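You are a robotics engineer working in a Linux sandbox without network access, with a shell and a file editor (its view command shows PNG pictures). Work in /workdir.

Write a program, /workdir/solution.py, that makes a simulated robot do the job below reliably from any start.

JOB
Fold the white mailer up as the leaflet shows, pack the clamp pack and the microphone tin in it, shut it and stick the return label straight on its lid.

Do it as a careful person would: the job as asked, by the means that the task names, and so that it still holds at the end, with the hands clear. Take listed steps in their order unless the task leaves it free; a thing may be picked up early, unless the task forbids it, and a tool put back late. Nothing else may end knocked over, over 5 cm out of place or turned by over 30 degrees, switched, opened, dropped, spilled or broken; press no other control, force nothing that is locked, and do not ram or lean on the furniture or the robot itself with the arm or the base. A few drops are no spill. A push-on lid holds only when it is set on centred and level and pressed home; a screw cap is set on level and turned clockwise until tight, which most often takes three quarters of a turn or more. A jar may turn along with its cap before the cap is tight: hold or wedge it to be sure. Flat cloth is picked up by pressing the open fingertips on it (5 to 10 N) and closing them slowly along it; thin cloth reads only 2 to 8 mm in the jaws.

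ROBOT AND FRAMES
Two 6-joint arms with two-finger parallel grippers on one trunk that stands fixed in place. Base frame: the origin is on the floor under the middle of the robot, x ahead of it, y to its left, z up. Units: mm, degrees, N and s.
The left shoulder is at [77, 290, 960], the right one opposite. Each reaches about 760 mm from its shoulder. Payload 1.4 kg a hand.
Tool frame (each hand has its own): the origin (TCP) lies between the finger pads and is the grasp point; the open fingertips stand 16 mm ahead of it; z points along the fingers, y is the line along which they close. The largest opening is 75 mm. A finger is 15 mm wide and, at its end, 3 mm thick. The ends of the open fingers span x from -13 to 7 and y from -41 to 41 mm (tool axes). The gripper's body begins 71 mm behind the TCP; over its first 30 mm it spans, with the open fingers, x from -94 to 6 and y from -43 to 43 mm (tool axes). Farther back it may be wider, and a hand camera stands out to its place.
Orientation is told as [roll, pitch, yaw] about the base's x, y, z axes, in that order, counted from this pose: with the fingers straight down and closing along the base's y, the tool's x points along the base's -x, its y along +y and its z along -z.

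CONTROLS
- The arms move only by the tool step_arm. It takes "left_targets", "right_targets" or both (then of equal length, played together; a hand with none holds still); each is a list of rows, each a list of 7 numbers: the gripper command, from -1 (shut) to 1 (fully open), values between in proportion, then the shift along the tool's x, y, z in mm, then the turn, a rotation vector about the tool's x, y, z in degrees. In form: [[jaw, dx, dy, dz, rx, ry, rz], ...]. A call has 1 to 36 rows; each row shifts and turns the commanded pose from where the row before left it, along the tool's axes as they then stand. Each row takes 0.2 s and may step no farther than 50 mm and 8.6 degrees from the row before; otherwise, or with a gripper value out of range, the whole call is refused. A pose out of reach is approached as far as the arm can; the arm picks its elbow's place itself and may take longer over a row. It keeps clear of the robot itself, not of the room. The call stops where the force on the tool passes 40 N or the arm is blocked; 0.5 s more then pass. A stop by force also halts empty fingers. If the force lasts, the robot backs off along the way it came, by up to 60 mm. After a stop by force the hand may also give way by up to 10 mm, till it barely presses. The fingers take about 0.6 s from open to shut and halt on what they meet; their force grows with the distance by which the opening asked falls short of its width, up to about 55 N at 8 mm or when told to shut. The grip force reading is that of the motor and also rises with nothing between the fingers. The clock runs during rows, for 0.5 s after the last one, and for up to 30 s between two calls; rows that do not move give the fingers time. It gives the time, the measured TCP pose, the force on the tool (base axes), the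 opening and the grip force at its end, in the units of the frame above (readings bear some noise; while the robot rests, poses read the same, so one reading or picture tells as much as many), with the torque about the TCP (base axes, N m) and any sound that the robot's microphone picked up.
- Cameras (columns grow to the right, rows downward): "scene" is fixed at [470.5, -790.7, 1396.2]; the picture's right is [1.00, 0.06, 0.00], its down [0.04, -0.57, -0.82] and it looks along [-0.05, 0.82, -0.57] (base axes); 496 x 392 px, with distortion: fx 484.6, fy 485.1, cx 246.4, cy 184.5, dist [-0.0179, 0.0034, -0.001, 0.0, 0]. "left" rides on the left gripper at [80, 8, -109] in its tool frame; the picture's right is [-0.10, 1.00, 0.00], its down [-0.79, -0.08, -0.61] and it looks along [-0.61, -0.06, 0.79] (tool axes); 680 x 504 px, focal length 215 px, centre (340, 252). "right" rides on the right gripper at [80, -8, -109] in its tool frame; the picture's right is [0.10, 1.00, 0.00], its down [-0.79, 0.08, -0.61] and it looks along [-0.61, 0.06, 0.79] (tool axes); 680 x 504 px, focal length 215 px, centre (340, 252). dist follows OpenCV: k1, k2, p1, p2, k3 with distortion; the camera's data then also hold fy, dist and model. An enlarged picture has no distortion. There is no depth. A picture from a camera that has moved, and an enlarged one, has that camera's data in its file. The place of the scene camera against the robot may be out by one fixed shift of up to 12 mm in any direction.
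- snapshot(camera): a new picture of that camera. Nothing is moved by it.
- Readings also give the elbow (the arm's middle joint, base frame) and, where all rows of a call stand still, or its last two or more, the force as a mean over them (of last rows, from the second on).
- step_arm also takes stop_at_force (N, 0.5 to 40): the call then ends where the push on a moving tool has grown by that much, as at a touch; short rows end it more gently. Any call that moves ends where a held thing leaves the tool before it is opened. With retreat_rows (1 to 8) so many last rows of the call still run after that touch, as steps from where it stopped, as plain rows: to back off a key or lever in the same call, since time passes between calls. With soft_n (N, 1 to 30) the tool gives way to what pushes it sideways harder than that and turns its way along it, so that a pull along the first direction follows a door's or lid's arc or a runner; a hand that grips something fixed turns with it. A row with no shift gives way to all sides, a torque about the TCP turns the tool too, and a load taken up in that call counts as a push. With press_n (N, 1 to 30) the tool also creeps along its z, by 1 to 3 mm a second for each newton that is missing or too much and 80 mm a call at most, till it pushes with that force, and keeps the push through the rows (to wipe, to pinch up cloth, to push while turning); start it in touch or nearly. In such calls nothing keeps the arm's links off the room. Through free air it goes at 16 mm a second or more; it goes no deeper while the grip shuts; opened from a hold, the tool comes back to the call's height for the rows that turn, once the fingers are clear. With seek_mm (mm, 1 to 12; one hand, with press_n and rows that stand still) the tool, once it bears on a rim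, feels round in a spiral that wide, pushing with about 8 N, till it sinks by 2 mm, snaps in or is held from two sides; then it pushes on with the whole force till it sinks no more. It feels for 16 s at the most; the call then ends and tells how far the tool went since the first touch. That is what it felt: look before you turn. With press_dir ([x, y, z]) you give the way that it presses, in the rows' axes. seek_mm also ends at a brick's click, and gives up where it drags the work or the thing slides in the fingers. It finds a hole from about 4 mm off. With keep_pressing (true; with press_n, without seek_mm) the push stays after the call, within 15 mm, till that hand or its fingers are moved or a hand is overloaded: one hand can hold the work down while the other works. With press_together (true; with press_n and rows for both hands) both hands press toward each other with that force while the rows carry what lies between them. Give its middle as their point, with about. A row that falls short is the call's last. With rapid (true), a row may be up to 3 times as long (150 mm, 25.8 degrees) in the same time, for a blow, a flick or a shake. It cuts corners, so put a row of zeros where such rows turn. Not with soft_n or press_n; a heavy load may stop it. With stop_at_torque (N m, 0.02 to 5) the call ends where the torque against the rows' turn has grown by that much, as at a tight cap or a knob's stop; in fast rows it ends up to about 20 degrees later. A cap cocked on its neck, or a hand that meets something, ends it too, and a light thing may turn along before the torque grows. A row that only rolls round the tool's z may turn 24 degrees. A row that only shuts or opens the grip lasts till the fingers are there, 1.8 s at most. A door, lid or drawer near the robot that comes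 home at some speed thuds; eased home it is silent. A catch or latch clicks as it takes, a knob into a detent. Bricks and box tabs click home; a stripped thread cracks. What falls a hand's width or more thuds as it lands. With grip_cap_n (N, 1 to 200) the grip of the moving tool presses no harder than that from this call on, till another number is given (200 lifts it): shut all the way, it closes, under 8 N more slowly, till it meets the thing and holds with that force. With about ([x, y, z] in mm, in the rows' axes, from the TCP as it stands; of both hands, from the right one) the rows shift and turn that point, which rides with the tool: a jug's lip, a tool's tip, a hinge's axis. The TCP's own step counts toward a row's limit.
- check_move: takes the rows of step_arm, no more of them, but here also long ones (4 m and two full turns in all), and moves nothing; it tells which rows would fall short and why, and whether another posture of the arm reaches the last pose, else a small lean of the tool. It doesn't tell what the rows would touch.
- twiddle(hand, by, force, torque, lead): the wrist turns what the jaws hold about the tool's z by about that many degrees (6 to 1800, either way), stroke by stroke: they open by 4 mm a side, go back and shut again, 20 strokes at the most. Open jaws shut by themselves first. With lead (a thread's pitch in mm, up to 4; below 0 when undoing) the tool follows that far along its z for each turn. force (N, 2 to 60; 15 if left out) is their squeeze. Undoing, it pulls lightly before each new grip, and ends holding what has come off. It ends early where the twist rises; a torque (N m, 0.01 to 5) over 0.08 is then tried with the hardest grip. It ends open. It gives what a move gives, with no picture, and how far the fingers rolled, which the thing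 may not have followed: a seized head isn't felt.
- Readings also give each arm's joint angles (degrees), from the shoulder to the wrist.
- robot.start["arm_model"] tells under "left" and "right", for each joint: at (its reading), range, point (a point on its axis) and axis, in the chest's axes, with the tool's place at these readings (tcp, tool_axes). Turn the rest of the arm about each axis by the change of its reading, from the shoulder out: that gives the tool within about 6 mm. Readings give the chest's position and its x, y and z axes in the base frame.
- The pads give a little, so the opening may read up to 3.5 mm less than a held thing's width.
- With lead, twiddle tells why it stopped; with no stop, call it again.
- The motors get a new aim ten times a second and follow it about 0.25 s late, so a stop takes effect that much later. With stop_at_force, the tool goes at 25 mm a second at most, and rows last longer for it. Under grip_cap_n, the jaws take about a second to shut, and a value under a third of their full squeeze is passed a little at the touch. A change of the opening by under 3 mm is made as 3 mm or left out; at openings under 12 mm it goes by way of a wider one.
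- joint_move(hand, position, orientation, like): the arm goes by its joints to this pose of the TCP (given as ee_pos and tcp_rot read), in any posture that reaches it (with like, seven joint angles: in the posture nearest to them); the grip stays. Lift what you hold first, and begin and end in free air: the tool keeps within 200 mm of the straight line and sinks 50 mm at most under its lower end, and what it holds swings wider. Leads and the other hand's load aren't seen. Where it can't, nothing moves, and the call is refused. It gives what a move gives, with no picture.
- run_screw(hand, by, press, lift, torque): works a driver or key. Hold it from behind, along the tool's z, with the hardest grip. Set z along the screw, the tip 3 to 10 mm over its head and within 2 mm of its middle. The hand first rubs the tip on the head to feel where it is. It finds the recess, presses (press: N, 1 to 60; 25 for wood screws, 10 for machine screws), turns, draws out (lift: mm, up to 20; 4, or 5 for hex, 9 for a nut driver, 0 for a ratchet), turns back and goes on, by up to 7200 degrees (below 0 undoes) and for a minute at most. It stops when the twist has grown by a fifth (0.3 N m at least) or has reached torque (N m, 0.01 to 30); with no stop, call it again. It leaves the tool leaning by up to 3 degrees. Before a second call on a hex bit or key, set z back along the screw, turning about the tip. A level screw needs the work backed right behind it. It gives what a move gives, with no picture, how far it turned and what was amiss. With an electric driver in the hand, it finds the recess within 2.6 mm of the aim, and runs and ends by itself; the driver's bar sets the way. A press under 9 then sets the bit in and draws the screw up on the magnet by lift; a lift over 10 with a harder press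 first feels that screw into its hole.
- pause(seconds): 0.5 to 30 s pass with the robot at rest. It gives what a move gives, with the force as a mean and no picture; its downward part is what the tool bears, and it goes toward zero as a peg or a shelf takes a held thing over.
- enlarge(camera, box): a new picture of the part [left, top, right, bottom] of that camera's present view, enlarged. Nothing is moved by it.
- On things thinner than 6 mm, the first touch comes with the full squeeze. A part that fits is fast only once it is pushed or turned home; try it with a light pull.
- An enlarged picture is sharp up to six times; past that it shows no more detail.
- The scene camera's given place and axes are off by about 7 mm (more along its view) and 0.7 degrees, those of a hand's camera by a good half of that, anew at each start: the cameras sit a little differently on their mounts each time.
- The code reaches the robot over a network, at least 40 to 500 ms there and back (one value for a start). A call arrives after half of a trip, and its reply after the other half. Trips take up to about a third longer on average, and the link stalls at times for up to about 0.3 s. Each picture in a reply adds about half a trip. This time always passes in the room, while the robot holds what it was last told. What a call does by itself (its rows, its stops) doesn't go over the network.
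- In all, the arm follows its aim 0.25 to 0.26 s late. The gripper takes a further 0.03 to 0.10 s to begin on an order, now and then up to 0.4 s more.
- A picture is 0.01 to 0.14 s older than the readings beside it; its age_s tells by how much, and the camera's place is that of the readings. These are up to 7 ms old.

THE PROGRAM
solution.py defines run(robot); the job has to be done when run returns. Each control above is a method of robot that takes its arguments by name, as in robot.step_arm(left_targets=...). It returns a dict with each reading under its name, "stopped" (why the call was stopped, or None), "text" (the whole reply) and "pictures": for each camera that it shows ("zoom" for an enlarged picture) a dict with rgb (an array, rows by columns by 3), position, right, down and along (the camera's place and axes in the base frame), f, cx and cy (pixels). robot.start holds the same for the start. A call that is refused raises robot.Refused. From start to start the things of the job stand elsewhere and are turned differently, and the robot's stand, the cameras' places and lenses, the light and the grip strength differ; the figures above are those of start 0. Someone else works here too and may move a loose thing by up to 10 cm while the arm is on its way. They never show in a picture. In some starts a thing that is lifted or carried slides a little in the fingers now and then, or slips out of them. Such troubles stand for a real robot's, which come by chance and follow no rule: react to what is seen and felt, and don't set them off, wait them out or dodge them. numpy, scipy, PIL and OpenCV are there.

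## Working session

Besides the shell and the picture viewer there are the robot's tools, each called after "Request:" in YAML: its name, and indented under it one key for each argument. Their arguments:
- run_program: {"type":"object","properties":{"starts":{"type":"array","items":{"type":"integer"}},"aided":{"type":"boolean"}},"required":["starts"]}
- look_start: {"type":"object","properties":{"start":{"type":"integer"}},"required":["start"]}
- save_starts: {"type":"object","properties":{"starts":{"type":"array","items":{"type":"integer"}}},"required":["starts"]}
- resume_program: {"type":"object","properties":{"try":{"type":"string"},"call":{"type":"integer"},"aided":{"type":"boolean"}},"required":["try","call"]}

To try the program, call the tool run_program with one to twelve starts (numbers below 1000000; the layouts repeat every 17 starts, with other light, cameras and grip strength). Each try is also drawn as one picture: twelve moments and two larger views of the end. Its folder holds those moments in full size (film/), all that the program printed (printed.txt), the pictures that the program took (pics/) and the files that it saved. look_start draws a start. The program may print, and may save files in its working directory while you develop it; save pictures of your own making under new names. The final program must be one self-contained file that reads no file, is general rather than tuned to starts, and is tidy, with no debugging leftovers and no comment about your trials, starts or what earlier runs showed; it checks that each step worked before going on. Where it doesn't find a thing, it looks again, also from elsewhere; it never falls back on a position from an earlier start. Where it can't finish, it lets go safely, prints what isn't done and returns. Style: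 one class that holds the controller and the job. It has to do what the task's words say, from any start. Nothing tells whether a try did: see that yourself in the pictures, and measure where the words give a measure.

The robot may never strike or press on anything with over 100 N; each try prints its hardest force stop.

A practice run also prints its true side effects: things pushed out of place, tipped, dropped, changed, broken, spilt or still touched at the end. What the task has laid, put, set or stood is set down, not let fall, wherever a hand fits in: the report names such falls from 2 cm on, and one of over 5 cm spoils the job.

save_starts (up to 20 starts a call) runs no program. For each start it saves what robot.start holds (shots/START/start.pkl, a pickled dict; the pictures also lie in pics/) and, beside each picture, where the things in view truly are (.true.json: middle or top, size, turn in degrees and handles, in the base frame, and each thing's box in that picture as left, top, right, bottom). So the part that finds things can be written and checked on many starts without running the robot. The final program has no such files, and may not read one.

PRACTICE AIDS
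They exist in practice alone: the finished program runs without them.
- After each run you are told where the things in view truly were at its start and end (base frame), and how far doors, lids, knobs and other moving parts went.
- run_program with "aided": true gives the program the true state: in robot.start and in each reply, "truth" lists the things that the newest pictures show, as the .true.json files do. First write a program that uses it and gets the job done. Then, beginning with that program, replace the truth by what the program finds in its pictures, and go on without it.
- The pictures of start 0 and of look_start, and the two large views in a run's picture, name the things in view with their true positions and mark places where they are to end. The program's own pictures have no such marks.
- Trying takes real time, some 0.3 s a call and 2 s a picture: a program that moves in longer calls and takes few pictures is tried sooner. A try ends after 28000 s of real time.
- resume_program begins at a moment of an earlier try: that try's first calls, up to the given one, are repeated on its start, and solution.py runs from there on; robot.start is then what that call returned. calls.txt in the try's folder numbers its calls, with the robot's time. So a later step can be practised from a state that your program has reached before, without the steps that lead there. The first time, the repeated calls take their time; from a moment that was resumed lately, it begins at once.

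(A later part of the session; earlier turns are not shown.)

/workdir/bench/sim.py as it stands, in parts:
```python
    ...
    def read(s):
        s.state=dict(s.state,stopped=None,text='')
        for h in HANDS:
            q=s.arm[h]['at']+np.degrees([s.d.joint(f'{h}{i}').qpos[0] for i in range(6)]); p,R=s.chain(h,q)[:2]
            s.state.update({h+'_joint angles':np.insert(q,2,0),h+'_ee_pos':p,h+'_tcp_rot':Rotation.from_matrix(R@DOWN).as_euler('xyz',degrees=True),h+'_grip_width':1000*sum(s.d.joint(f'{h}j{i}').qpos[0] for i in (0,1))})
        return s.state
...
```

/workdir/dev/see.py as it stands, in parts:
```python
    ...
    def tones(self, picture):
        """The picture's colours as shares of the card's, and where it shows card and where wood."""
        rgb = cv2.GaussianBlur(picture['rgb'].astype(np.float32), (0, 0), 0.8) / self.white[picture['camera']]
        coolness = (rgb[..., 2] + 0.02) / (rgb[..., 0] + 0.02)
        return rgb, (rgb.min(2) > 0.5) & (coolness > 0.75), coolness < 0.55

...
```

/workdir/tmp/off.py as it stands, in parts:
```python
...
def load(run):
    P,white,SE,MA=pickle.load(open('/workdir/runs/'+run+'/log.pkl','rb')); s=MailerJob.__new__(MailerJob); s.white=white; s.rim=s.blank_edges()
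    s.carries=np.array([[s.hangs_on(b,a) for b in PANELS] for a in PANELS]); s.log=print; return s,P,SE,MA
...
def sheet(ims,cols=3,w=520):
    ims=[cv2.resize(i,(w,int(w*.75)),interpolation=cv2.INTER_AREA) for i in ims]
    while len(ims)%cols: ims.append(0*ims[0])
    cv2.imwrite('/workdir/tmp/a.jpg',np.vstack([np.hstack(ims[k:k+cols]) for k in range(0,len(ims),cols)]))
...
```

Request:
run_program:
  starts: [197,203,191,190,187,188,189,192]
  aided: true

```text
start 197: the program ran to its end; ended at 1109 s after 744 calls; force stops 0; side effects: none; picture: runs/107_start197/film.png
truly, at the start (base frame, mm): white mailer middle [249.0, 96.0, 741.0], turned -105.0 degrees; clamp pack middle [449.0, 230.0, 752.0], turned -3.0 degrees; white mailer inside top [253.0, 95.0, 743.0], turned -105.0 degrees; microphone tin middle [461.0, 325.0, 752.0], turned -7.0 degrees; return label middle [330.0, -317.0, 815.0], turned -68.0 degrees; white mailer right back ear middle [299.0, -23.0, 741.0], turned to 0.0 degrees (shut 90.0, open 0.0); white mailer right wall top middle [213.0, -43.0, 741.0], turned to -0.0 degrees (shut 90.0, open 0.0); white mailer right outer wall middle [221.0, -13.0, 741.0], turned to -0.0 degrees (shut 90.0, open 0.0); white mailer right inner wall middle [205.0, -73.0, 741.0], turned to -0.0 degrees (shut 90.0, open 0.0); white mailer right lid wing middle [379.0, -34.0, 741.0], turned to 0.0 degrees (shut 90.0, open 0.0); white mailer back wall middle [326.0, 76.0, 741.0], turned to -0.0 degrees (shut 90.0, open 0.0); white mailer right front ear middle [147.0, 17.0, 741.0], turned to -0.0 degrees (shut 90.0, open 0.0); white mailer lid middle [402.0, 56.0, 741.0], turned to -0.0 degrees (shut 90.0, open 0.0); white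 mailer left inner wall middle [293.0, 265.0, 741.0], turned to -0.0 degrees (shut 90.0, open 0.0); white mailer left wall top middle [285.0, 235.0, 741.0], turned to -0.0 degrees (shut 90.0, open 0.0); white mailer left outer wall middle [277.0, 204.0, 741.0], turned to -0.0 degrees (shut 90.0, open 0.0)
truly, at the end (base frame, mm): white mailer middle [398.0, 44.0, 741.0], turned -88.0 degrees; clamp pack middle [417.0, 19.0, 751.0], turned 6.0 degrees; white mailer inside top [402.0, 44.0, 743.0], turned -88.0 degrees; microphone tin middle [388.0, 75.0, 751.0], turned -8.0 degrees; return label middle [398.0, 45.0, 798.0], turned -87.0 degrees; label feeder middle [367.0, -302.0, 777.0], turned -68.0 degrees; white mailer left wall top middle [395.0, 124.0, 799.0], turned to 81.4 degrees (shut 90.0, open 0.0); white mailer left front ear middle [365.0, 123.0, 769.0], turned to 89.4 degrees (shut 90.0, open 0.0); white mailer left outer wall middle [395.0, 127.0, 770.0], turned to 89.6 degrees (shut 90.0, open 0.0); white mailer left inner wall middle [395.0, 120.0, 772.0], turned to 97.7 degrees (shut 90.0, open 0.0); white mailer left lid wing middle [396.0, 116.0, 776.0], turned to 90.5 degrees (shut 90.0, open 0.0); loan tray middle [476.0, 275.0, 744.0], turned -4.0 degrees; white mailer right wall top middle [401.0, -36.0, 799.0], turned to 80.4 degrees (shut 90.0, open 0.0); white mailer front wall middle [346.0, 42.0, 770.0], turned to 89.3 degrees (shut 90.0, open 0.0); white mailer lid middle [398.0, 44.0, 796.0], turned to 91.5 degrees (shut 90.0, open 0.0); white mailer tuck flap middle [349.0, 42.0, 769.0], turned to 88.0 degrees (shut 90.0, open 0.0)
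truly, parts that move: white mailer right back ear turns from 90 (shut) to 0 (open) degrees: 0 at the start, 0 to 171.9 on the way, 89.5 at the end; white mailer right wall top turns from 90 (shut) to 0 (open) degrees: -0 at the start, -0 to 99.4 on the way, 80.4 at the end; white mailer right outer wall turns from 90 (shut) to 0 (open) degrees: -0 at the start, -0 to 90.4 on the way, 89.6 at the end; white mailer right inner wall turns from 90 (shut) to 0 (open) degrees: -0 at the start, -0 to 100.3 on the way, 98.8 at the end; white mailer right lid wing turns from 90 (shut) to 0 (open) degrees: 0 at the start, 0 to 172 on the way, 91.1 at the end; white mailer back wall turns from 90 (shut) to 0 (open) degrees: -0 at the start, -0.3 to 91.4 on the way, 91.2 at the end; white mailer right front ear turns from 90 (shut) to 0 (open) degrees: -0 at the start, -78.9 to 172 on the way, 89.4 at the end; white mailer lid turns from 90 (shut) to 0 (open) degrees: -0 at the start, -9.3 to 91.5 on the way, 91.5 at the end
trouble: the microphone tin has slipped out of the fingers

start 203: the program ran to its end; ended at 382 s after 320 calls; force stops 0; side effects: none; picture: runs/107_start203/film.png
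truly, at the start (base frame, mm): white mailer middle [272.0, 2.0, 741.0], turned -67.0 degrees; clamp pack middle [346.0, 419.0, 752.0], turned 162.0 degrees; white mailer inside top [276.0, 4.0, 743.0], turned -67.0 degrees; microphone tin middle [310.0, 330.0, 752.0], turned 158.0 degrees; return label middle [298.0, -301.0, 815.0], turned -88.0 degrees; white mailer front wall middle [199.0, -29.0, 741.0], turned to 0.0 degrees (shut 90.0, open 0.0); loan tray middle [328.0, 375.0, 744.0], turned 158.0 degrees; white mailer right outer wall middle [317.0, -101.0, 741.0], turned to -0.0 degrees (shut 90.0, open 0.0); white mailer back wall middle [346.0, 34.0, 741.0], turned to -0.0 degrees (shut 90.0, open 0.0); white mailer right front ear middle [241.0, -123.0, 741.0], turned to -0.0 degrees (shut 90.0, open 0.0); white mailer right back ear middle [385.0, -60.0, 741.0], turned to 0.0 degrees (shut 90.0, open 0.0); white mailer right wall top middle [329.0, -130.0, 741.0], turned to -0.0 degrees (shut 90.0, open 0.0); white mailer left outer wall middle [228.0, 105.0, 741.0], turned to -0.0 degrees (shut 90.0, open 0.0); white mailer left front ear middle [159.0, 65.0, 741.0], turned to -0.0 degrees (shut 90.0, open 0.0); white mailer left back ear middle [304.0, 127.0, 741.0], turned to 0.0 degrees (shut 90.0, open 0.0); white mailer right inner wall middle [342.0, -158.0, 741.0], turned to -0.0 degrees (shut 90.0, open 0.0)
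truly, at the end (base frame, mm): white mailer middle [327.0, -13.0, 742.0], turned -67.0 degrees; clamp pack middle [346.0, 419.0, 752.0], turned 162.0 degrees; white mailer inside top [331.0, -12.0, 743.0], turned -67.0 degrees; microphone tin middle [310.0, 330.0, 752.0], turned 158.0 degrees; return label middle [298.0, -301.0, 815.0], turned -88.0 degrees; label feeder middle [338.0, -299.0, 777.0], turned -88.0 degrees; loan tray middle [328.0, 375.0, 744.0], turned 158.0 degrees; white mailer left inner wall middle [259.0, 148.0, 742.0], turned to 0.0 degrees (shut 90.0, open 0.0); white mailer right front ear middle [294.0, -138.0, 742.0], turned to 0.1 degrees (shut 90.0, open 0.0); white mailer left wall top middle [271.0, 119.0, 742.0], turned to 0.0 degrees (shut 90.0, open 0.0); white mailer right inner wall middle [395.0, -175.0, 742.0], turned to 0.1 degrees (shut 90.0, open 0.0); white mailer right wall top middle [383.0, -146.0, 742.0], turned to 0.1 degrees (shut 90.0, open 0.0); white mailer left back ear middle [360.0, 111.0, 742.0], turned to 0.2 degrees (shut 90.0, open 0.0); white mailer left outer wall middle [283.0, 90.0, 742.0], turned to 0.0 degrees (shut 90.0, open 0.0); white mailer right outer wall middle [371.0, -117.0, 742.0], turned to 0.0 degrees (shut 90.0, open 0.0); white mailer left lid wing middle [437.0, 134.0, 742.0], turned to 0.0 degrees (shut 90.0, open 0.0)
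truly, parts that move: white mailer front wall turns from 90 (shut) to 0 (open) degrees: 0 at the start, 0 to 1.4 on the way, 0 at the end; white mailer right outer wall turns from 90 (shut) to 0 (open) degrees: -0 at the start, -0 to -0 on the way, 0 at the end; white mailer back wall turns from 90 (shut) to 0 (open) degrees: -0 at the start, -0 to -0 on the way, -0 at the end; white mailer right front ear turns from 90 (shut) to 0 (open) degrees: -0 at the start, -0 to 0.1 on the way, 0.1 at the end; white mailer right back ear turns from 90 (shut) to 0 (open) degrees: 0 at the start, 0 to 0 on the way, 0 at the end; white mailer right wall top turns from 90 (shut) to 0 (open) degrees: -0 at the start, -0 to 0.1 on the way, 0.1 at the end; white mailer left outer wall turns from 90 (shut) to 0 (open) degrees: -0 at the start, -0 to -0 on the way, 0 at the end; white mailer left front ear turns from 90 (shut) to 0 (open) degrees: -0 at the start, -0 to 0.1 on the way, 0.1 at the end
trouble: the finger has slid over the edge
trouble: right hand out of reach, approached as far as the arm can: row 19 (row 19: the arm would meet the robot's body; short by 12.0 mm and 2.0 degrees)
trouble: right hand out of reach, approached as far as the arm can: row 19 (row 19: the arm would meet the robot's body; short by 17.0 mm and 3.0 degrees)
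Stopped: the front is not folded. Not done: fold the mailer up, pack the clamp pack, pack the microphone tin, shut the mailer, stick the label on.

start 191: the program ran to its end; ended at 1110 s after 660 calls; force stops 0; side effects: none; picture: runs/107_start191/film.png
truly, at the start (base frame, mm): white mailer middle [419.0, -56.0, 741.0], turned -113.0 degrees; clamp pack middle [552.0, 277.0, 752.0], turned -140.0 degrees; white mailer inside top [423.0, -58.0, 743.0], turned -113.0 degrees; microphone tin middle [608.0, 199.0, 752.0], turned -144.0 degrees; return label middle [565.0, -445.0, 815.0], turned -76.0 degrees; white mailer right front ear middle [306.0, -119.0, 741.0], turned to -0.0 degrees (shut 90.0, open 0.0); white mailer right wall top middle [362.0, -188.0, 741.0], turned to -0.0 degrees (shut 90.0, open 0.0); white mailer right outer wall middle [375.0, -159.0, 741.0], turned to -0.0 degrees (shut 90.0, open 0.0); white mailer right inner wall middle [350.0, -217.0, 741.0], turned to -0.0 degrees (shut 90.0, open 0.0); white mailer front wall middle [346.0, -25.0, 741.0], turned to 0.0 degrees (shut 90.0, open 0.0); white mailer right back ear middle [451.0, -181.0, 741.0], turned to 0.0 degrees (shut 90.0, open 0.0); white mailer back wall middle [493.0, -88.0, 741.0], turned to -0.0 degrees (shut 90.0, open 0.0); white mailer left front ear middle [387.0, 69.0, 741.0], turned to -0.0 degrees (shut 90.0, open 0.0); white mailer right lid wing middle [528.0, -204.0, 741.0], turned to 0.0 degrees (shut 90.0, open 0.0); white mailer left outer wall middle [463.0, 47.0, 741.0], turned to -0.0 degrees (shut 90.0, open 0.0); white mailer lid middle [564.0, -119.0, 741.0], turned to -0.0 degrees (shut 90.0, open 0.0)
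truly, at the end (base frame, mm): white mailer middle [387.0, 37.0, 741.0], turned -90.0 degrees; clamp pack middle [385.0, 5.0, 751.0], turned 179.0 degrees; white mailer inside top [391.0, 37.0, 743.0], turned -90.0 degrees; microphone tin middle [382.0, 67.0, 751.0], turned -135.0 degrees; return label middle [385.0, 46.0, 798.0], turned -90.0 degrees; white mailer left wall top middle [388.0, 118.0, 799.0], turned to 82.1 degrees (shut 90.0, open 0.0); white mailer left front ear middle [358.0, 118.0, 769.0], turned to 89.4 degrees (shut 90.0, open 0.0); white mailer left outer wall middle [388.0, 121.0, 770.0], turned to 89.6 degrees (shut 90.0, open 0.0); white mailer left inner wall middle [387.0, 114.0, 772.0], turned to 97.1 degrees (shut 90.0, open 0.0); white mailer left lid wing middle [389.0, 109.0, 776.0], turned to 91.1 degrees (shut 90.0, open 0.0); white mailer lid middle [387.0, 37.0, 796.0], turned to 91.5 degrees (shut 90.0, open 0.0); white mailer front wall middle [335.0, 38.0, 770.0], turned to 89.3 degrees (shut 90.0, open 0.0); white mailer tuck flap middle [338.0, 38.0, 769.0], turned to 88.0 degrees (shut 90.0, open 0.0); white mailer right wall top middle [386.0, -43.0, 799.0], turned to 81.4 degrees (shut 90.0, open 0.0); white mailer right front ear middle [357.0, -42.0, 769.0], turned to 89.4 degrees (shut 90.0, open 0.0); white mailer right outer wall middle [386.0, -46.0, 770.0], turned to 89.6 degrees (shut 90.0, open 0.0)
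truly, parts that move: white mailer right front ear turns from 90 (shut) to 0 (open) degrees: -0 at the start, -78.9 to 172 on the way, 89.4 at the end; white mailer right wall top turns from 90 (shut) to 0 (open) degrees: -0 at the start, -0 to 99.1 on the way, 81.4 at the end; white mailer right outer wall turns from 90 (shut) to 0 (open) degrees: -0 at the start, -0 to 90.5 on the way, 89.6 at the end; white mailer right inner wall turns from 90 (shut) to 0 (open) degrees: -0 at the start, -0 to 108.6 on the way, 97.8 at the end; white mailer front wall turns from 90 (shut) to 0 (open) degrees: 0 at the start, 0 to 161.7 on the way, 89.3 at the end; white mailer right back ear turns from 90 (shut) to 0 (open) degrees: 0 at the start, 0 to 172 on the way, 89.5 at the end; white mailer back wall turns from 90 (shut) to 0 (open) degrees: -0 at the start, -0.5 to 91.3 on the way, 91.2 at the end; white mailer left front ear turns from 90 (shut) to 0 (open) degrees: -0 at the start, -78.9 to 172 on the way, 89.4 at the end

start 190: the program ran to its end; ended at 1079 s after 645 calls; force stops 0; side effects: none; picture: runs/107_start190/film.png
truly, at the start (base frame, mm): white mailer middle [450.0, -71.0, 741.0], turned -73.0 degrees; clamp pack middle [480.0, 301.0, 752.0], turned -139.0 degrees; white mailer inside top [454.0, -70.0, 743.0], turned -73.0 degrees; microphone tin middle [538.0, 224.0, 752.0], turned -143.0 degrees; return label middle [570.0, -364.0, 815.0], turned -103.0 degrees; white mailer front wall middle [374.0, -94.0, 741.0], turned to 0.0 degrees (shut 90.0, open 0.0); white mailer left inner wall middle [401.0, 97.0, 741.0], turned to -0.0 degrees (shut 90.0, open 0.0); white mailer left wall top middle [410.0, 67.0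, 741.0], turned to -0.0 degrees (shut 90.0, open 0.0); white mailer left front ear middle [346.0, 5.0, 741.0], turned to -0.0 degrees (shut 90.0, open 0.0); white mailer right front ear middle [404.0, -191.0, 741.0], turned to -0.0 degrees (shut 90.0, open 0.0); white mailer left outer wall middle [419.0, 36.0, 741.0], turned to -0.0 degrees (shut 90.0, open 0.0); white mailer right outer wall middle [482.0, -178.0, 741.0], turned to -0.0 degrees (shut 90.0, open 0.0); white mailer left back ear middle [497.0, 50.0, 741.0], turned to 0.0 degrees (shut 90.0, open 0.0); white mailer right wall top middle [491.0, -209.0, 741.0], turned to -0.0 degrees (shut 90.0, open 0.0); white mailer right inner wall middle [500.0, -239.0, 741.0], turned to -0.0 degrees (shut 90.0, open 0.0); white mailer back wall middle [527.0, -48.0, 741.0], turned to -0.0 degrees (shut 90.0, open 0.0)
truly, at the end (base frame, mm): white mailer middle [398.0, 42.0, 741.0], turned -89.0 degrees; clamp pack middle [392.0, 11.0, 751.0], turned -179.0 degrees; white mailer inside top [402.0, 42.0, 743.0], turned -89.0 degrees; microphone tin middle [389.0, 73.0, 751.0], turned -132.0 degrees; return label middle [398.0, 51.0, 798.0], turned -87.0 degrees; white mailer left wall top middle [396.0, 122.0, 799.0], turned to 81.9 degrees (shut 90.0, open 0.0); white mailer left front ear middle [366.0, 121.0, 769.0], turned to 89.4 degrees (shut 90.0, open 0.0); white mailer left outer wall middle [396.0, 125.0, 770.0], turned to 89.6 degrees (shut 90.0, open 0.0); white mailer left inner wall middle [396.0, 118.0, 772.0], turned to 97.3 degrees (shut 90.0, open 0.0); white mailer left lid wing middle [397.0, 113.0, 776.0], turned to 90.9 degrees (shut 90.0, open 0.0); loan tray middle [509.0, 262.0, 744.0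], turned -143.0 degrees; white mailer right wall top middle [400.0, -39.0, 799.0], turned to 83.3 degrees (shut 90.0, open 0.0); white mailer right front ear middle [370.0, -39.0, 769.0], turned to 89.4 degrees (shut 90.0, open 0.0); white mailer front wall middle [346.0, 40.0, 770.0], turned to 89.2 degrees (shut 90.0, open 0.0); white mailer lid middle [398.0, 42.0, 796.0], turned to 91.4 degrees (shut 90.0, open 0.0); white mailer tuck flap middle [349.0, 40.0, 769.0], turned to 88.1 degrees (shut 90.0, open 0.0)
truly, parts that move: white mailer front wall turns from 90 (shut) to 0 (open) degrees: 0 at the start, 0 to 160.6 on the way, 89.2 at the end; white mailer left inner wall turns from 90 (shut) to 0 (open) degrees: -0 at the start, -0 to 101.8 on the way, 97.3 at the end; white mailer left wall top turns from 90 (shut) to 0 (open) degrees: -0 at the start, -0 to 99 on the way, 81.9 at the end; white mailer left front ear turns from 90 (shut) to 0 (open) degrees: -0 at the start, -76.7 to 172 on the way, 89.4 at the end; white mailer right front ear turns from 90 (shut) to 0 (open) degrees: -0 at the start, -76.7 to 172 on the way, 89.4 at the end; white mailer left outer wall turns from 90 (shut) to 0 (open) degrees: -0 at the start, -0 to 90.4 on the way, 89.6 at the end; white mailer right outer wall turns from 90 (shut) to 0 (open) degrees: -0 at the start, -0 to 90.5 on the way, 89.5 at the end; white mailer left back ear turns from 90 (shut) to 0 (open) degrees: 0 at the start, 0 to 169.7 on the way, 89.5 at the end

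start 187: the program ran to its end; ended at 1261 s after 712 calls; force stops 0; side effects: none; picture: runs/107_start187/film.png
truly, at the start (base frame, mm): white mailer middle [432.0, -7.0, 741.0], turned -121.0 degrees; clamp pack middle [454.0, 276.0, 752.0], turned -25.0 degrees; white mailer inside top [435.0, -9.0, 743.0], turned -121.0 degrees; microphone tin middle [500.0, 360.0, 752.0], turned -29.0 degrees; return label middle [460.0, -315.0, 815.0], turned -101.0 degrees; white mailer right wall top middle [358.0, -130.0, 741.0], turned to -0.0 degrees (shut 90.0, open 0.0); white mailer right front ear middle [312.0, -54.0, 741.0], turned to -0.0 degrees (shut 90.0, open 0.0); white mailer right outer wall middle [374.0, -103.0, 741.0], turned to -0.0 degrees (shut 90.0, open 0.0); white mailer right inner wall middle [342.0, -156.0, 741.0], turned to -0.0 degrees (shut 90.0, open 0.0); white mailer left front ear middle [417.0, 122.0, 741.0], turned to -0.0 degrees (shut 90.0, open 0.0); white mailer right back ear middle [446.0, -135.0, 741.0], turned to 0.0 degrees (shut 90.0, open 0.0); white mailer front wall middle [364.0, 35.0, 741.0], turned to 0.0 degrees (shut 90.0, open 0.0); white mailer left outer wall middle [490.0, 89.0, 741.0], turned to -0.0 degrees (shut 90.0, open 0.0); white mailer left wall top middle [506.0, 117.0, 741.0], turned to -0.0 degrees (shut 90.0, open 0.0); white mailer left inner wall middle [522.0, 143.0, 741.0], turned to -0.0 degrees (shut 90.0, open 0.0); loan tray middle [477.0, 318.0, 744.0], turned -29.0 degrees
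truly, at the end (base frame, mm): white mailer middle [398.0, 47.0, 741.0], turned -85.0 degrees; clamp pack middle [391.0, 16.0, 751.0], turned 4.0 degrees; white mailer inside top [402.0, 47.0, 743.0], turned -85.0 degrees; microphone tin middle [390.0, 75.0, 751.0], turned -28.0 degrees; return label middle [403.0, 49.0, 798.0], turned -84.0 degrees; white mailer left wall top middle [391.0, 127.0, 799.0], turned to 81.9 degrees (shut 90.0, open 0.0); white mailer left front ear middle [362.0, 124.0, 769.0], turned to 89.4 degrees (shut 90.0, open 0.0); label feeder middle [500.0, -323.0, 777.0], turned -101.0 degrees; white mailer left outer wall middle [391.0, 130.0, 770.0], turned to 89.6 degrees (shut 90.0, open 0.0); white mailer left inner wall middle [392.0, 123.0, 772.0], turned to 97.3 degrees (shut 90.0, open 0.0); white mailer left lid wing middle [393.0, 118.0, 776.0], turned to 91.8 degrees (shut 90.0, open 0.0); loan tray middle [477.0, 318.0, 744.0], turned -29.0 degrees; white mailer lid middle [398.0, 47.0, 796.0], turned to 91.5 degrees (shut 90.0, open 0.0); white mailer front wall middle [346.0, 43.0, 770.0], turned to 89.3 degrees (shut 90.0, open 0.0); white mailer tuck flap middle [349.0, 43.0, 769.0], turned to 88.1 degrees (shut 90.0, open 0.0); white mailer right wall top middle [405.0, -33.0, 799.0], turned to 78.9 degrees (shut 90.0, open 0.0)
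truly, parts that move: white mailer right wall top turns from 90 (shut) to 0 (open) degrees: -0 at the start, -0 to 99.1 on the way, 78.9 at the end; white mailer right front ear turns from 90 (shut) to 0 (open) degrees: -0 at the start, -78.9 to 172 on the way, 89.5 at the end; white mailer right outer wall turns from 90 (shut) to 0 (open) degrees: -0 at the start, -0 to 90.5 on the way, 89.6 at the end; white mailer right inner wall turns from 90 (shut) to 0 (open) degrees: -0 at the start, -0 to 101.6 on the way, 100.3 at the end; white mailer left front ear turns from 90 (shut) to 0 (open) degrees: -0 at the start, -78.9 to 172 on the way, 89.4 at the end; white mailer right back ear turns from 90 (shut) to 0 (open) degrees: 0 at the start, 0 to 171.1 on the way, 89.5 at the end; white mailer front wall turns from 90 (shut) to 0 (open) degrees: 0 at the start, 0 to 161.4 on the way, 89.3 at the end; white mailer left outer wall turns from 90 (shut) to 0 (open) degrees: -0 at the start, -0 to 90.6 on the way, 89.6 at the end
trouble: the microphone tin has slipped out of the fingers
trouble: the flap does not go into the mailer

start 188: the program ran to its end; ended at 215 s after 175 calls; force stops 0; side effects: none; picture: runs/107_start188/film.png
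truly, at the start (base frame, mm): white mailer middle [376.0, 15.0, 741.0], turned -129.0 degrees; clamp pack middle [419.0, 340.0, 752.0], turned 113.0 degrees; white mailer inside top [379.0, 13.0, 743.0], turned -129.0 degrees; microphone tin middle [328.0, 309.0, 752.0], turned 109.0 degrees; return label middle [355.0, -299.0, 815.0], turned -92.0 degrees; white mailer right outer wall middle [305.0, -72.0, 741.0], turned to -0.0 degrees (shut 90.0, open 0.0); white mailer right wall top middle [285.0, -97.0, 741.0], turned to -0.0 degrees (shut 90.0, open 0.0); white mailer right front ear middle [250.0, -15.0, 741.0], turned to -0.0 degrees (shut 90.0, open 0.0); white mailer right inner wall middle [266.0, -121.0, 741.0], turned to -0.0 degrees (shut 90.0, open 0.0); loan tray middle [373.0, 324.0, 744.0], turned 109.0 degrees; white mailer right back ear middle [372.0, -114.0, 741.0], turned to 0.0 degrees (shut 90.0, open 0.0); white mailer front wall middle [314.0, 65.0, 741.0], turned to 0.0 degrees (shut 90.0, open 0.0); white mailer left front ear middle [379.0, 144.0, 741.0], turned to -0.0 degrees (shut 90.0, open 0.0); white mailer back wall middle [438.0, -35.0, 741.0], turned to -0.0 degrees (shut 90.0, open 0.0); white mailer right lid wing middle [441.0, -157.0, 741.0], turned to 0.0 degrees (shut 90.0, open 0.0); white mailer left wall top middle [466.0, 127.0, 741.0], turned to -0.0 degrees (shut 90.0, open 0.0)
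truly, at the end (base frame, mm): white mailer middle [376.0, 15.0, 741.0], turned -129.0 degrees; clamp pack middle [419.0, 340.0, 752.0], turned 113.0 degrees; white mailer inside top [379.0, 13.0, 743.0], turned -129.0 degrees; microphone tin middle [328.0, 309.0, 752.0], turned 109.0 degrees; return label middle [355.0, -299.0, 815.0], turned -92.0 degrees; label feeder middle [395.0, -301.0, 777.0], turned -92.0 degrees; loan tray middle [373.0, 324.0, 744.0], turned 109.0 degrees; white mailer right inner wall middle [266.0, -121.0, 741.0], turned to -0.0 degrees (shut 90.0, open 0.0); white mailer left front ear middle [379.0, 144.0, 741.0], turned to -0.0 degrees (shut 90.0, open 0.0); white mailer right wall top middle [285.0, -97.0, 741.0], turned to -0.0 degrees (shut 90.0, open 0.0); white mailer right back ear middle [372.0, -114.0, 741.0], turned to 0.0 degrees (shut 90.0, open 0.0); white mailer right lid wing middle [441.0, -157.0, 741.0], turned to 0.0 degrees (shut 90.0, open 0.0); white mailer right outer wall middle [305.0, -72.0, 741.0], turned to -0.0 degrees (shut 90.0, open 0.0); white mailer front wall middle [314.0, 65.0, 741.0], turned to 0.0 degrees (shut 90.0, open 0.0); white mailer left inner wall middle [486.0, 151.0, 741.0], turned to -0.0 degrees (shut 90.0, open 0.0); white mailer left wall top middle [466.0, 127.0, 741.0], turned to -0.0 degrees (shut 90.0, open 0.0)
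truly, parts that move: white mailer right outer wall turns from 90 (shut) to 0 (open) degrees: -0 at the start, -0 to -0 on the way, -0 at the end; white mailer right wall top turns from 90 (shut) to 0 (open) degrees: -0 at the start, -0 to -0 on the way, -0 at the end; white mailer right front ear turns from 90 (shut) to 0 (open) degrees: -0 at the start, -0 to -0 on the way, -0 at the end; white mailer right inner wall turns from 90 (shut) to 0 (open) degrees: -0 at the start, -0 to -0 on the way, -0 at the end; white mailer right back ear turns from 90 (shut) to 0 (open) degrees: 0 at the start, 0 to 0 on the way, 0 at the end; white mailer front wall turns from 90 (shut) to 0 (open) degrees: 0 at the start, 0 to 0 on the way, 0 at the end; white mailer left front ear turns from 90 (shut) to 0 (open) degrees: -0 at the start, -0 to -0 on the way, -0 at the end; white mailer back wall turns from 90 (shut) to 0 (open) degrees: -0 at the start, -0 to -0 on the way, -0 at the end
trouble: the views of the blank do not agree
trouble: the views of the blank do not agree
trouble: the views of the blank do not agree
Stopped: the hands cannot be gauged against the blank. Not done: fold the mailer up, pack the clamp pack, pack the microphone tin, shut the mailer, stick the label on.

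start 189: the program ran to its end; ended at 1096 s after 650 calls; force stops 0; side effects: none; picture: runs/107_start189/film.png
truly, at the start (base frame, mm): white mailer middle [449.0, 70.0, 741.0], turned -39.0 degrees; clamp pack middle [466.0, 389.0, 752.0], turned 70.0 degrees; white mailer inside top [451.0, 73.0, 743.0], turned -39.0 degrees; microphone tin middle [379.0, 428.0, 752.0], turned 66.0 degrees; return label middle [462.0, -249.0, 815.0], turned -74.0 degrees; white mailer left front ear middle [320.0, 73.0, 741.0], turned to -0.0 degrees (shut 90.0, open 0.0); white mailer front wall middle [398.0, 8.0, 741.0], turned to 0.0 degrees (shut 90.0, open 0.0); white mailer right front ear middle [479.0, -56.0, 741.0], turned to -0.0 degrees (shut 90.0, open 0.0); white mailer left outer wall middle [362.0, 140.0, 741.0], turned to -0.0 degrees (shut 90.0, open 0.0); white mailer left wall top middle [337.0, 160.0, 741.0], turned to -0.0 degrees (shut 90.0, open 0.0); white mailer left inner wall middle [313.0, 180.0, 741.0], turned to -0.0 degrees (shut 90.0, open 0.0); loan tray middle [423.0, 409.0, 744.0], turned 66.0 degrees; white mailer right outer wall middle [536.0, -1.0, 741.0], turned to -0.0 degrees (shut 90.0, open 0.0); label feeder middle [501.0, -239.0, 777.0], turned -74.0 degrees; white mailer left back ear middle [419.0, 195.0, 741.0], turned to 0.0 degrees (shut 90.0, open 0.0); white mailer back wall middle [499.0, 132.0, 741.0], turned to -0.0 degrees (shut 90.0, open 0.0)
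truly, at the end (base frame, mm): white mailer middle [395.0, 49.0, 741.0], turned -83.0 degrees; clamp pack middle [393.0, 19.0, 751.0], turned 8.0 degrees; white mailer inside top [399.0, 50.0, 743.0], turned -83.0 degrees; microphone tin middle [390.0, 75.0, 751.0], turned 50.0 degrees; return label middle [395.0, 56.0, 798.0], turned -81.0 degrees; white mailer left wall top middle [385.0, 129.0, 799.0], turned to 82.0 degrees (shut 90.0, open 0.0); loan tray middle [423.0, 409.0, 744.0], turned 66.0 degrees; white mailer left front ear middle [356.0, 125.0, 769.0], turned to 89.4 degrees (shut 90.0, open 0.0); white mailer left outer wall middle [385.0, 132.0, 770.0], turned to 89.6 degrees (shut 90.0, open 0.0); white mailer left inner wall middle [386.0, 125.0, 772.0], turned to 97.2 degrees (shut 90.0, open 0.0); white mailer left lid wing middle [387.0, 121.0, 776.0], turned to 91.4 degrees (shut 90.0, open 0.0); label feeder middle [502.0, -239.0, 777.0], turned -74.0 degrees; white mailer lid middle [396.0, 50.0, 796.0], turned to 91.5 degrees (shut 90.0, open 0.0); white mailer front wall middle [344.0, 43.0, 770.0], turned to 89.3 degrees (shut 90.0, open 0.0); white mailer tuck flap middle [347.0, 43.0, 769.0], turned to 88.0 degrees (shut 90.0, open 0.0); white mailer right wall top middle [405.0, -30.0, 799.0], turned to 77.9 degrees (shut 90.0, open 0.0)
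truly, parts that move: white mailer left front ear turns from 90 (shut) to 0 (open) degrees: -0 at the start, -77.7 to 172 on the way, 89.4 at the end; white mailer front wall turns from 90 (shut) to 0 (open) degrees: 0 at the start, 0 to 160.9 on the way, 89.3 at the end; white mailer right front ear turns from 90 (shut) to 0 (open) degrees: -0 at the start, -77.7 to 172 on the way, 89.5 at the end; white mailer left outer wall turns from 90 (shut) to 0 (open) degrees: -0 at the start, -0 to 90.4 on the way, 89.6 at the end; white mailer left wall top turns from 90 (shut) to 0 (open) degrees: -0 at the start, -0 to 98.9 on the way, 82 at the end; white mailer left inner wall turns from 90 (shut) to 0 (open) degrees: -0 at the start, -0 to 102.2 on the way, 97.2 at the end; white mailer right outer wall turns from 90 (shut) to 0 (open) degrees: -0 at the start, -0 to 90.5 on the way, 89.6 at the end; white mailer left back ear turns from 90 (shut) to 0 (open) degrees: 0 at the start, 0 to 169.7 on the way, 89.5 at the end

start 192: the program ran to its end; ended at 174 s after 175 calls; force stops 0; side effects: none; picture: runs/107_start192/film.png
truly, at the start (base frame, mm): white mailer middle [481.0, -60.0, 741.0], turned -90.0 degrees; clamp pack middle [450.0, 314.0, 752.0], turned -139.0 degrees; white mailer inside top [485.0, -60.0, 743.0], turned -90.0 degrees; microphone tin middle [507.0, 237.0, 752.0], turned -143.0 degrees; return label middle [531.0, -323.0, 815.0], turned -118.0 degrees; white mailer left front ear middle [403.0, 42.0, 741.0], turned to -0.0 degrees (shut 90.0, open 0.0); white mailer right front ear middle [403.0, -162.0, 741.0], turned to -0.0 degrees (shut 90.0, open 0.0); white mailer front wall middle [402.0,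 -60.0, 741.0], turned to 0.0 degrees (shut 90.0, open 0.0); white mailer left inner wall middle [481.0, 115.0, 741.0], turned to -0.0 degrees (shut 90.0, open 0.0); white mailer left wall top middle [481.0, 84.0, 741.0], turned to -0.0 degrees (shut 90.0, open 0.0); white mailer left outer wall middle [481.0, 52.0, 741.0], turned to -0.0 degrees (shut 90.0, open 0.0); white mailer right outer wall middle [482.0, -172.0, 741.0], turned to -0.0 degrees (shut 90.0, open 0.0); white mailer right wall top middle [482.0, -204.0, 741.0], turned to -0.0 degrees (shut 90.0, open 0.0); white mailer right inner wall middle [482.0, -235.0, 741.0], turned to -0.0 degrees (shut 90.0, open 0.0); loan tray middle [478.0, 276.0, 744.0], turned -143.0 degrees; white mailer left back ear middle [560.0, 42.0, 741.0], turned to 0.0 degrees (shut 90.0, open 0.0)
truly, at the end (base frame, mm): white mailer middle [481.0, -60.0, 741.0], turned -90.0 degrees; clamp pack middle [450.0, 314.0, 752.0], turned -139.0 degrees; white mailer inside top [485.0, -60.0, 743.0], turned -90.0 degrees; microphone tin middle [507.0, 237.0, 752.0], turned -143.0 degrees; return label middle [531.0, -323.0, 815.0], turned -118.0 degrees; white mailer right front ear middle [403.0, -162.0, 741.0], turned to -0.0 degrees (shut 90.0, open 0.0); loan tray middle [478.0, 276.0, 744.0], turned -143.0 degrees; white mailer right inner wall middle [482.0, -235.0, 741.0], turned to -0.0 degrees (shut 90.0, open 0.0); white mailer right wall top middle [482.0, -204.0, 741.0], turned to -0.0 degrees (shut 90.0, open 0.0); white mailer right outer wall middle [482.0, -172.0, 741.0], turned to -0.0 degrees (shut 90.0, open 0.0); label feeder middle [567.0, -342.0, 777.0], turned -118.0 degrees; white mailer front wall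 middle [402.0, -60.0, 741.0], turned to 0.0 degrees (shut 90.0, open 0.0); white mailer left inner wall middle [481.0, 115.0, 741.0], turned to -0.0 degrees (shut 90.0, open 0.0); white mailer left front ear middle [403.0, 42.0, 741.0], turned to -0.0 degrees (shut 90.0, open 0.0); white mailer left wall top middle [481.0, 84.0, 741.0], turned to -0.0 degrees (shut 90.0, open 0.0); white mailer right back ear middle [560.0, -162.0, 741.0], turned to 0.0 degrees (shut 90.0, open 0.0)
truly, parts that move: white mailer left front ear turns from 90 (shut) to 0 (open) degrees: -0 at the start, -0 to -0 on the way, -0 at the end; white mailer right front ear turns from 90 (shut) to 0 (open) degrees: -0 at the start, -0 to -0 on the way, -0 at the end; white mailer front wall turns from 90 (shut) to 0 (open) degrees: 0 at the start, 0 to 0 on the way, 0 at the end; white mailer left inner wall turns from 90 (shut) to 0 (open) degrees: -0 at the start, -0 to -0 on the way, -0 at the end; white mailer left wall top turns from 90 (shut) to 0 (open) degrees: -0 at the start, -0 to -0 on the way, -0 at the end; white mailer left outer wall turns from 90 (shut) to 0 (open) degrees: -0 at the start, -0 to -0 on the way, -0 at the end; white mailer right outer wall turns from 90 (shut) to 0 (open) degrees: -0 at the start, -0 to -0 on the way, -0 at the end; white mailer right wall top turns from 90 (shut) to 0 (open) degrees: -0 at the start, -0 to -0 on the way, -0 at the end
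trouble: the views of the blank do not agree
trouble: the views of the blank do not agree
trouble: the views of the blank do not agree
Stopped: the hands cannot be gauged against the blank. Not done: fold the mailer up, pack the clamp pack, pack the microphone tin, shut the mailer, stick the label on.
```

```bash
cd /workdir && python3 sumr.py 107; head -12 runs/107_start188/lines.txt; head -12 runs/107_start192/lines.txt
```

```text
== 187 (layout 0) front front RFE LFE LBE LBE RBE RBE back LO RO LW LW RW RW flap lid lid | minq 0.16 | last call 710
    packed clamp pack 0.76 [-10.3 -28.1  20. ]
    427 trouble in put_in: the microphone tin has slipped out of the fingers
    packed microphone tin 0.21 [-18.3  27.8  20. ]
    packed microphone tin 0.83 [-7.  18.2 20. ]
    582   see q0.24 moved 7 err -2,1,1 lid=34/33 flap=80/122
    585   see q0.27 moved 5 err 2,-2,-0 lid=37/38 flap=69/127
    585 trouble in shut: the flap does not go into the mailer
    622   see q0.21 moved 4 err 6,0,0 lid=34/34 flap=107/106
    625   see q0.25 moved 10 err 4,-8,-0 lid=53/43 flap=103/106
    627   see q0.31 moved 5 err 6,-2,0 lid=55/48 flap=106/108
    held 0.42 -70 33 -2 -1
    668   see q0.44 moved 6 err -2,6,0
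    on lid 0.183 3.5937028
    on lid 0.180 -0.13455339
== 188 (layout 1)  | minq 0.00 | last call 171
    55 trouble in calibrate: the views of the blank do not agree
    112 trouble in calibrate: the views of the blank do not agree
    169 trouble in calibrate: the views of the blank do not agree
    171 STOPPED the hands cannot be gauged against the blank  |box -14,2,1 y3 t0
== 189 (layout 2) front front RFE LFE LBE LBE RBE RBE back LO RO LW LW RW RW flap lid | minq 0.17 | last call 648
    dodge left 9
    packed clamp pack 0.72 [-12.4 -20.7  20. ]
    packed microphone tin 0.83 [-4.3 18.  20. ]
    570   see q0.21 moved 12 err -2,-8,2 lid=64/60 flap=109/112
    574   see q0.35 moved 8 err -1,-2,-0 lid=73/71 flap=94/104
    held 0.40 -70 35 -4 -1
    on lid 0.175 2.1120296
    on lid 0.174 0.82451826
== 190 (layout 3) front front RFE LFE LBE LBE RBE RBE back LO RO LW LW RW RW flap lid | minq 0.12 | last call 643
    packed clamp pack 0.73 [ -9.5 -22.3  20. ]
    packed microphone tin 0.83 [-7.5 22.5 20. ]
    held 0.39 -70 31 -8 -2
    on lid 0.184 0.023209166
    on lid 0.183 0.16204661
== 191 (layout 4) front front RFE LFE LBE LBE RBE RBE back LO RO LW LW RW RW flap lid | minq 0.11 | last call 658
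    337   see q0.25 moved 7 err -2,3,-0 Lo=81/90
    packed clamp pack 0.68 [ -5.  -25.4  20. ]
    packed microphone tin 0.79 [-6. 24. 20.]
    571   see q0.28 moved 14 err -7,-6,-0 lid=46/47 flap=109/111
    575   see q0.24 moved 3 err 3,-1,-0 lid=60/53 flap=104/117
    579   see q0.30 moved 5 err 1,-5,0 lid=62/60 flap=98/113
    581   see q0.34 moved 5 err -1,-2,0 lid=68/67 flap=96/109
    held 0.34 -70 30 -5 -2
    on lid 0.179 0.5915487
    on lid 0.179 1.3013929
== 192 (layout 5)  | minq 0.00 | last call 171
    55 trouble in calibrate: the views of the blank do not agree
    112 trouble in calibrate: the views of the blank do not agree
    169 trouble in calibrate: the views of the blank do not agree
    171 STOPPED the hands cannot be gauged against the blank  |box 67,-18,1 y-75 t0
== 197 (layout 10) front front RFE LFE LBE LBE RBE RBE back LO RO LW LW RW RW flap lid | minq 0.19 | last call 742
    dodge left 3
    dodge left 15
    dodge left 12
    dodge left 6
    dodge left 9
    dodge left 3
    packed clamp pack 0.72 [ 15.5 -21.8  20. ]
    489 trouble in put_in: the microphone tin has slipped out of the fingers
    packed microphone tin 0.21 [ 0.6 13.5 20. ]
    packed microphone tin 0.82 [-11.7  21.2  20. ]
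    641   see q0.19 moved 8 err -2,-8,0 lid=40/29 flap=100/102
    653   see q0.35 moved 3 err 1,-2,1 lid=58/55 flap=103/120
    656   see q0.33 moved 4 err 1,-1,0 lid=62/60 flap=103/121
    658   see q0.38 moved 4 err 2,-0,1 lid=70/69 flap=98/116
    held 0.41 -70 32 -3 -1
    on lid 0.188 -0.14171383
    on lid 0.186 1.082212
== 203 (layout 16) front front front front front front | minq 0.44 | last call 312
    dodge right 6
    165 trouble in prise_front: the finger has slid over the edge
    dodge right 3
    dodge right 3
    dodge right 3
    255 trouble in prise_front: right hand short: row 19 (row 19: the arm would meet the robot's body; short by 12.0 mm and 2.0 degrees)
    297 trouble in prise_front: right hand short: row 19 (row 19: the arm would meet the robot's body; short by 17.0 mm and 3.0 degrees)
    312 STOPPED the front is not folded  |box 1,1,2 y0 t0
blank 0.5163761 [321.  21. 740.] -39.0
calibrated on 6 views to [1.  1.2 1.5 1.6] [ 1.3 -0.7  0.1 -2.7 -0.3  3.1  2.7 -0.5 -8.6  0.  -0.7 -0.4 -2.4  0.   0.   3.4  1.8  0.7  0.5 -4.2  2.5 -0.4  0.6  0.3]
 55 trouble in calibrate: the views of the blank do not agree L(-317,155,247) d(-1,-1,-2) r(0,0,-0) F(0,-0,-0) w0 R(120,-337,242) d(0,-1,3) r(-0,-1,-0) F(0,2,-2) w0  |box -15,3,1 y3 t0
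blank 0.5246754 [321.  18. 740.] -39.0
calibrated on 5 views to [0.6 1.  1.  1.3] [ 0.7 -0.6 -0.1 -2.5 -0.2  3.7  2.6 -2.  -7.9 -0.  -0.8 -0.3 -2.   0.4  0.2  2.4  1.9 -0.1  7.6 -6.8  3.9 -0.4  0.5  0.2]
112 trouble in calibrate: the views of the blank do not agree L(-315,157,244) d(-2,-0,1) r(-0,0,-0) F(-0,-0,-1) w0 R(110,-345,244) d(2,-1,1) r(-0,-0,0) F(-3,0,-3) w0  |box -16,-2,1 y1 t0
blank 0.51914275 [321.  18. 740.] -39.0
calibrated on 5 views to [0.9 1.  1.2 1.3] [ 1.  -0.7 -0.  -2.2 -0.4  2.9  3.2 -1.  -8.1  0.3 -1.  -0.3 -2.3  0.  -0.   3.4  1.8  0.8  0.2 -4.9  2.5 -0.5  0.6  0.3]
169 trouble in calibrate: the views of the blank do not agree L(-317,152,242) d(-1,2,3) r(0,0,-0) F(0,0,-2) w0 R(119,-340,241) d(3,0,4) r(0,-1,0) F(-1,0,-3) w0  |box -14,2,1 y3 t0
171 STOPPED the hands cannot be gauged against the blank  |box -14,2,1 y3 t0
blank 0.49495748 [516.   3. 740.] -105.00000000000001
calibrated on 0 views to [] [0. 0. 0. 0. 0. 0. 0. 0. 0. 0. 0. 0. 0. 0. 0. 0. 0. 0. 0. 0. 0. 0. 0. 0.]
 55 trouble in calibrate: the views of the blank do not agree L(-248,-343,245) d(1,1,-0) r(-0,0,-0) F(1,-0,-1) w0 R(390,-171,243) d(1,-0,2) r(1,0,-0) F(-0,-1,-2) w0  |box 70,-18,1 y-75 t0
blank 0.48808903 [516.   0. 740.] -105.00000000000001
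calibrated on 0 views to [] [0. 0. 0. 0. 0. 0. 0. 0. 0. 0. 0. 0. 0. 0. 0. 0. 0. 0. 0. 0. 0. 0. 0. 0.]
112 trouble in calibrate: the views of the blank do not agree L(-247,-342,244) d(-3,-0,1) r(-0,0,-0) F(1,0,-1) w0 R(388,-173,241) d(-0,1,4) r(1,0,0) F(-1,0,-2) w0  |box 67,-18,1 y-75 t0
blank 0.48469305 [516.   0. 740.] -105.00000000000001
calibrated on 0 views to [] [0. 0. 0. 0. 0. 0. 0. 0. 0. 0. 0. 0. 0. 0. 0. 0. 0. 0. 0. 0. 0. 0. 0. 0.]
169 trouble in calibrate: the views of the blank do not agree L(-248,-341,244) d(-2,-2,1) r(0,0,-0) F(1,1,-1) w0 R(388,-176,240) d(-1,5,5) r(0,0,0) F(0,-1,-3) w0  |box 67,-18,1 y-75 t0
171 STOPPED the hands cannot be gauged against the blank  |box 67,-18,1 y-75 t0
```

```bash
cd /workdir && cat > tmp/t6.py <<'EOF'
exec(open('/workdir/tmp/off.py').read())
ims=[]
for run in ('107_start188','107_start192'):
    s,P,SE,MA=load(run); print(run,s.white)
    for p in P[:3]:
        d=dict(p['pic']); d['rgb']=np.ascontiguousarray(cv2.imdecode(d['jpg'],1)[...,::-1]); ims.append(d['rgb'][...,::-1])
    for p in P[:3]:
        d=dict(p['pic']); d['rgb']=np.ascontiguousarray(cv2.imdecode(d['jpg'],1)[...,::-1]); _,card,wood=s.tones(d)
        ims.append(np.dstack([card*255,card*255,(card|wood)*255]).astype(np.uint8))
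sheet(ims,3,480)
EOF
python3 tmp/t6.py
```

```text
107_start188 {'scene': array([216., 201., 168.], dtype=float32), 'right': array([228., 202., 163.], dtype=float32), 'left': array([207., 186., 150.], dtype=float32)}
107_start192 {'scene': array([202., 183., 151.], dtype=float32), 'right': array([245., 214., 171.], dtype=float32), 'left': array([220., 208., 176.], dtype=float32)}
```

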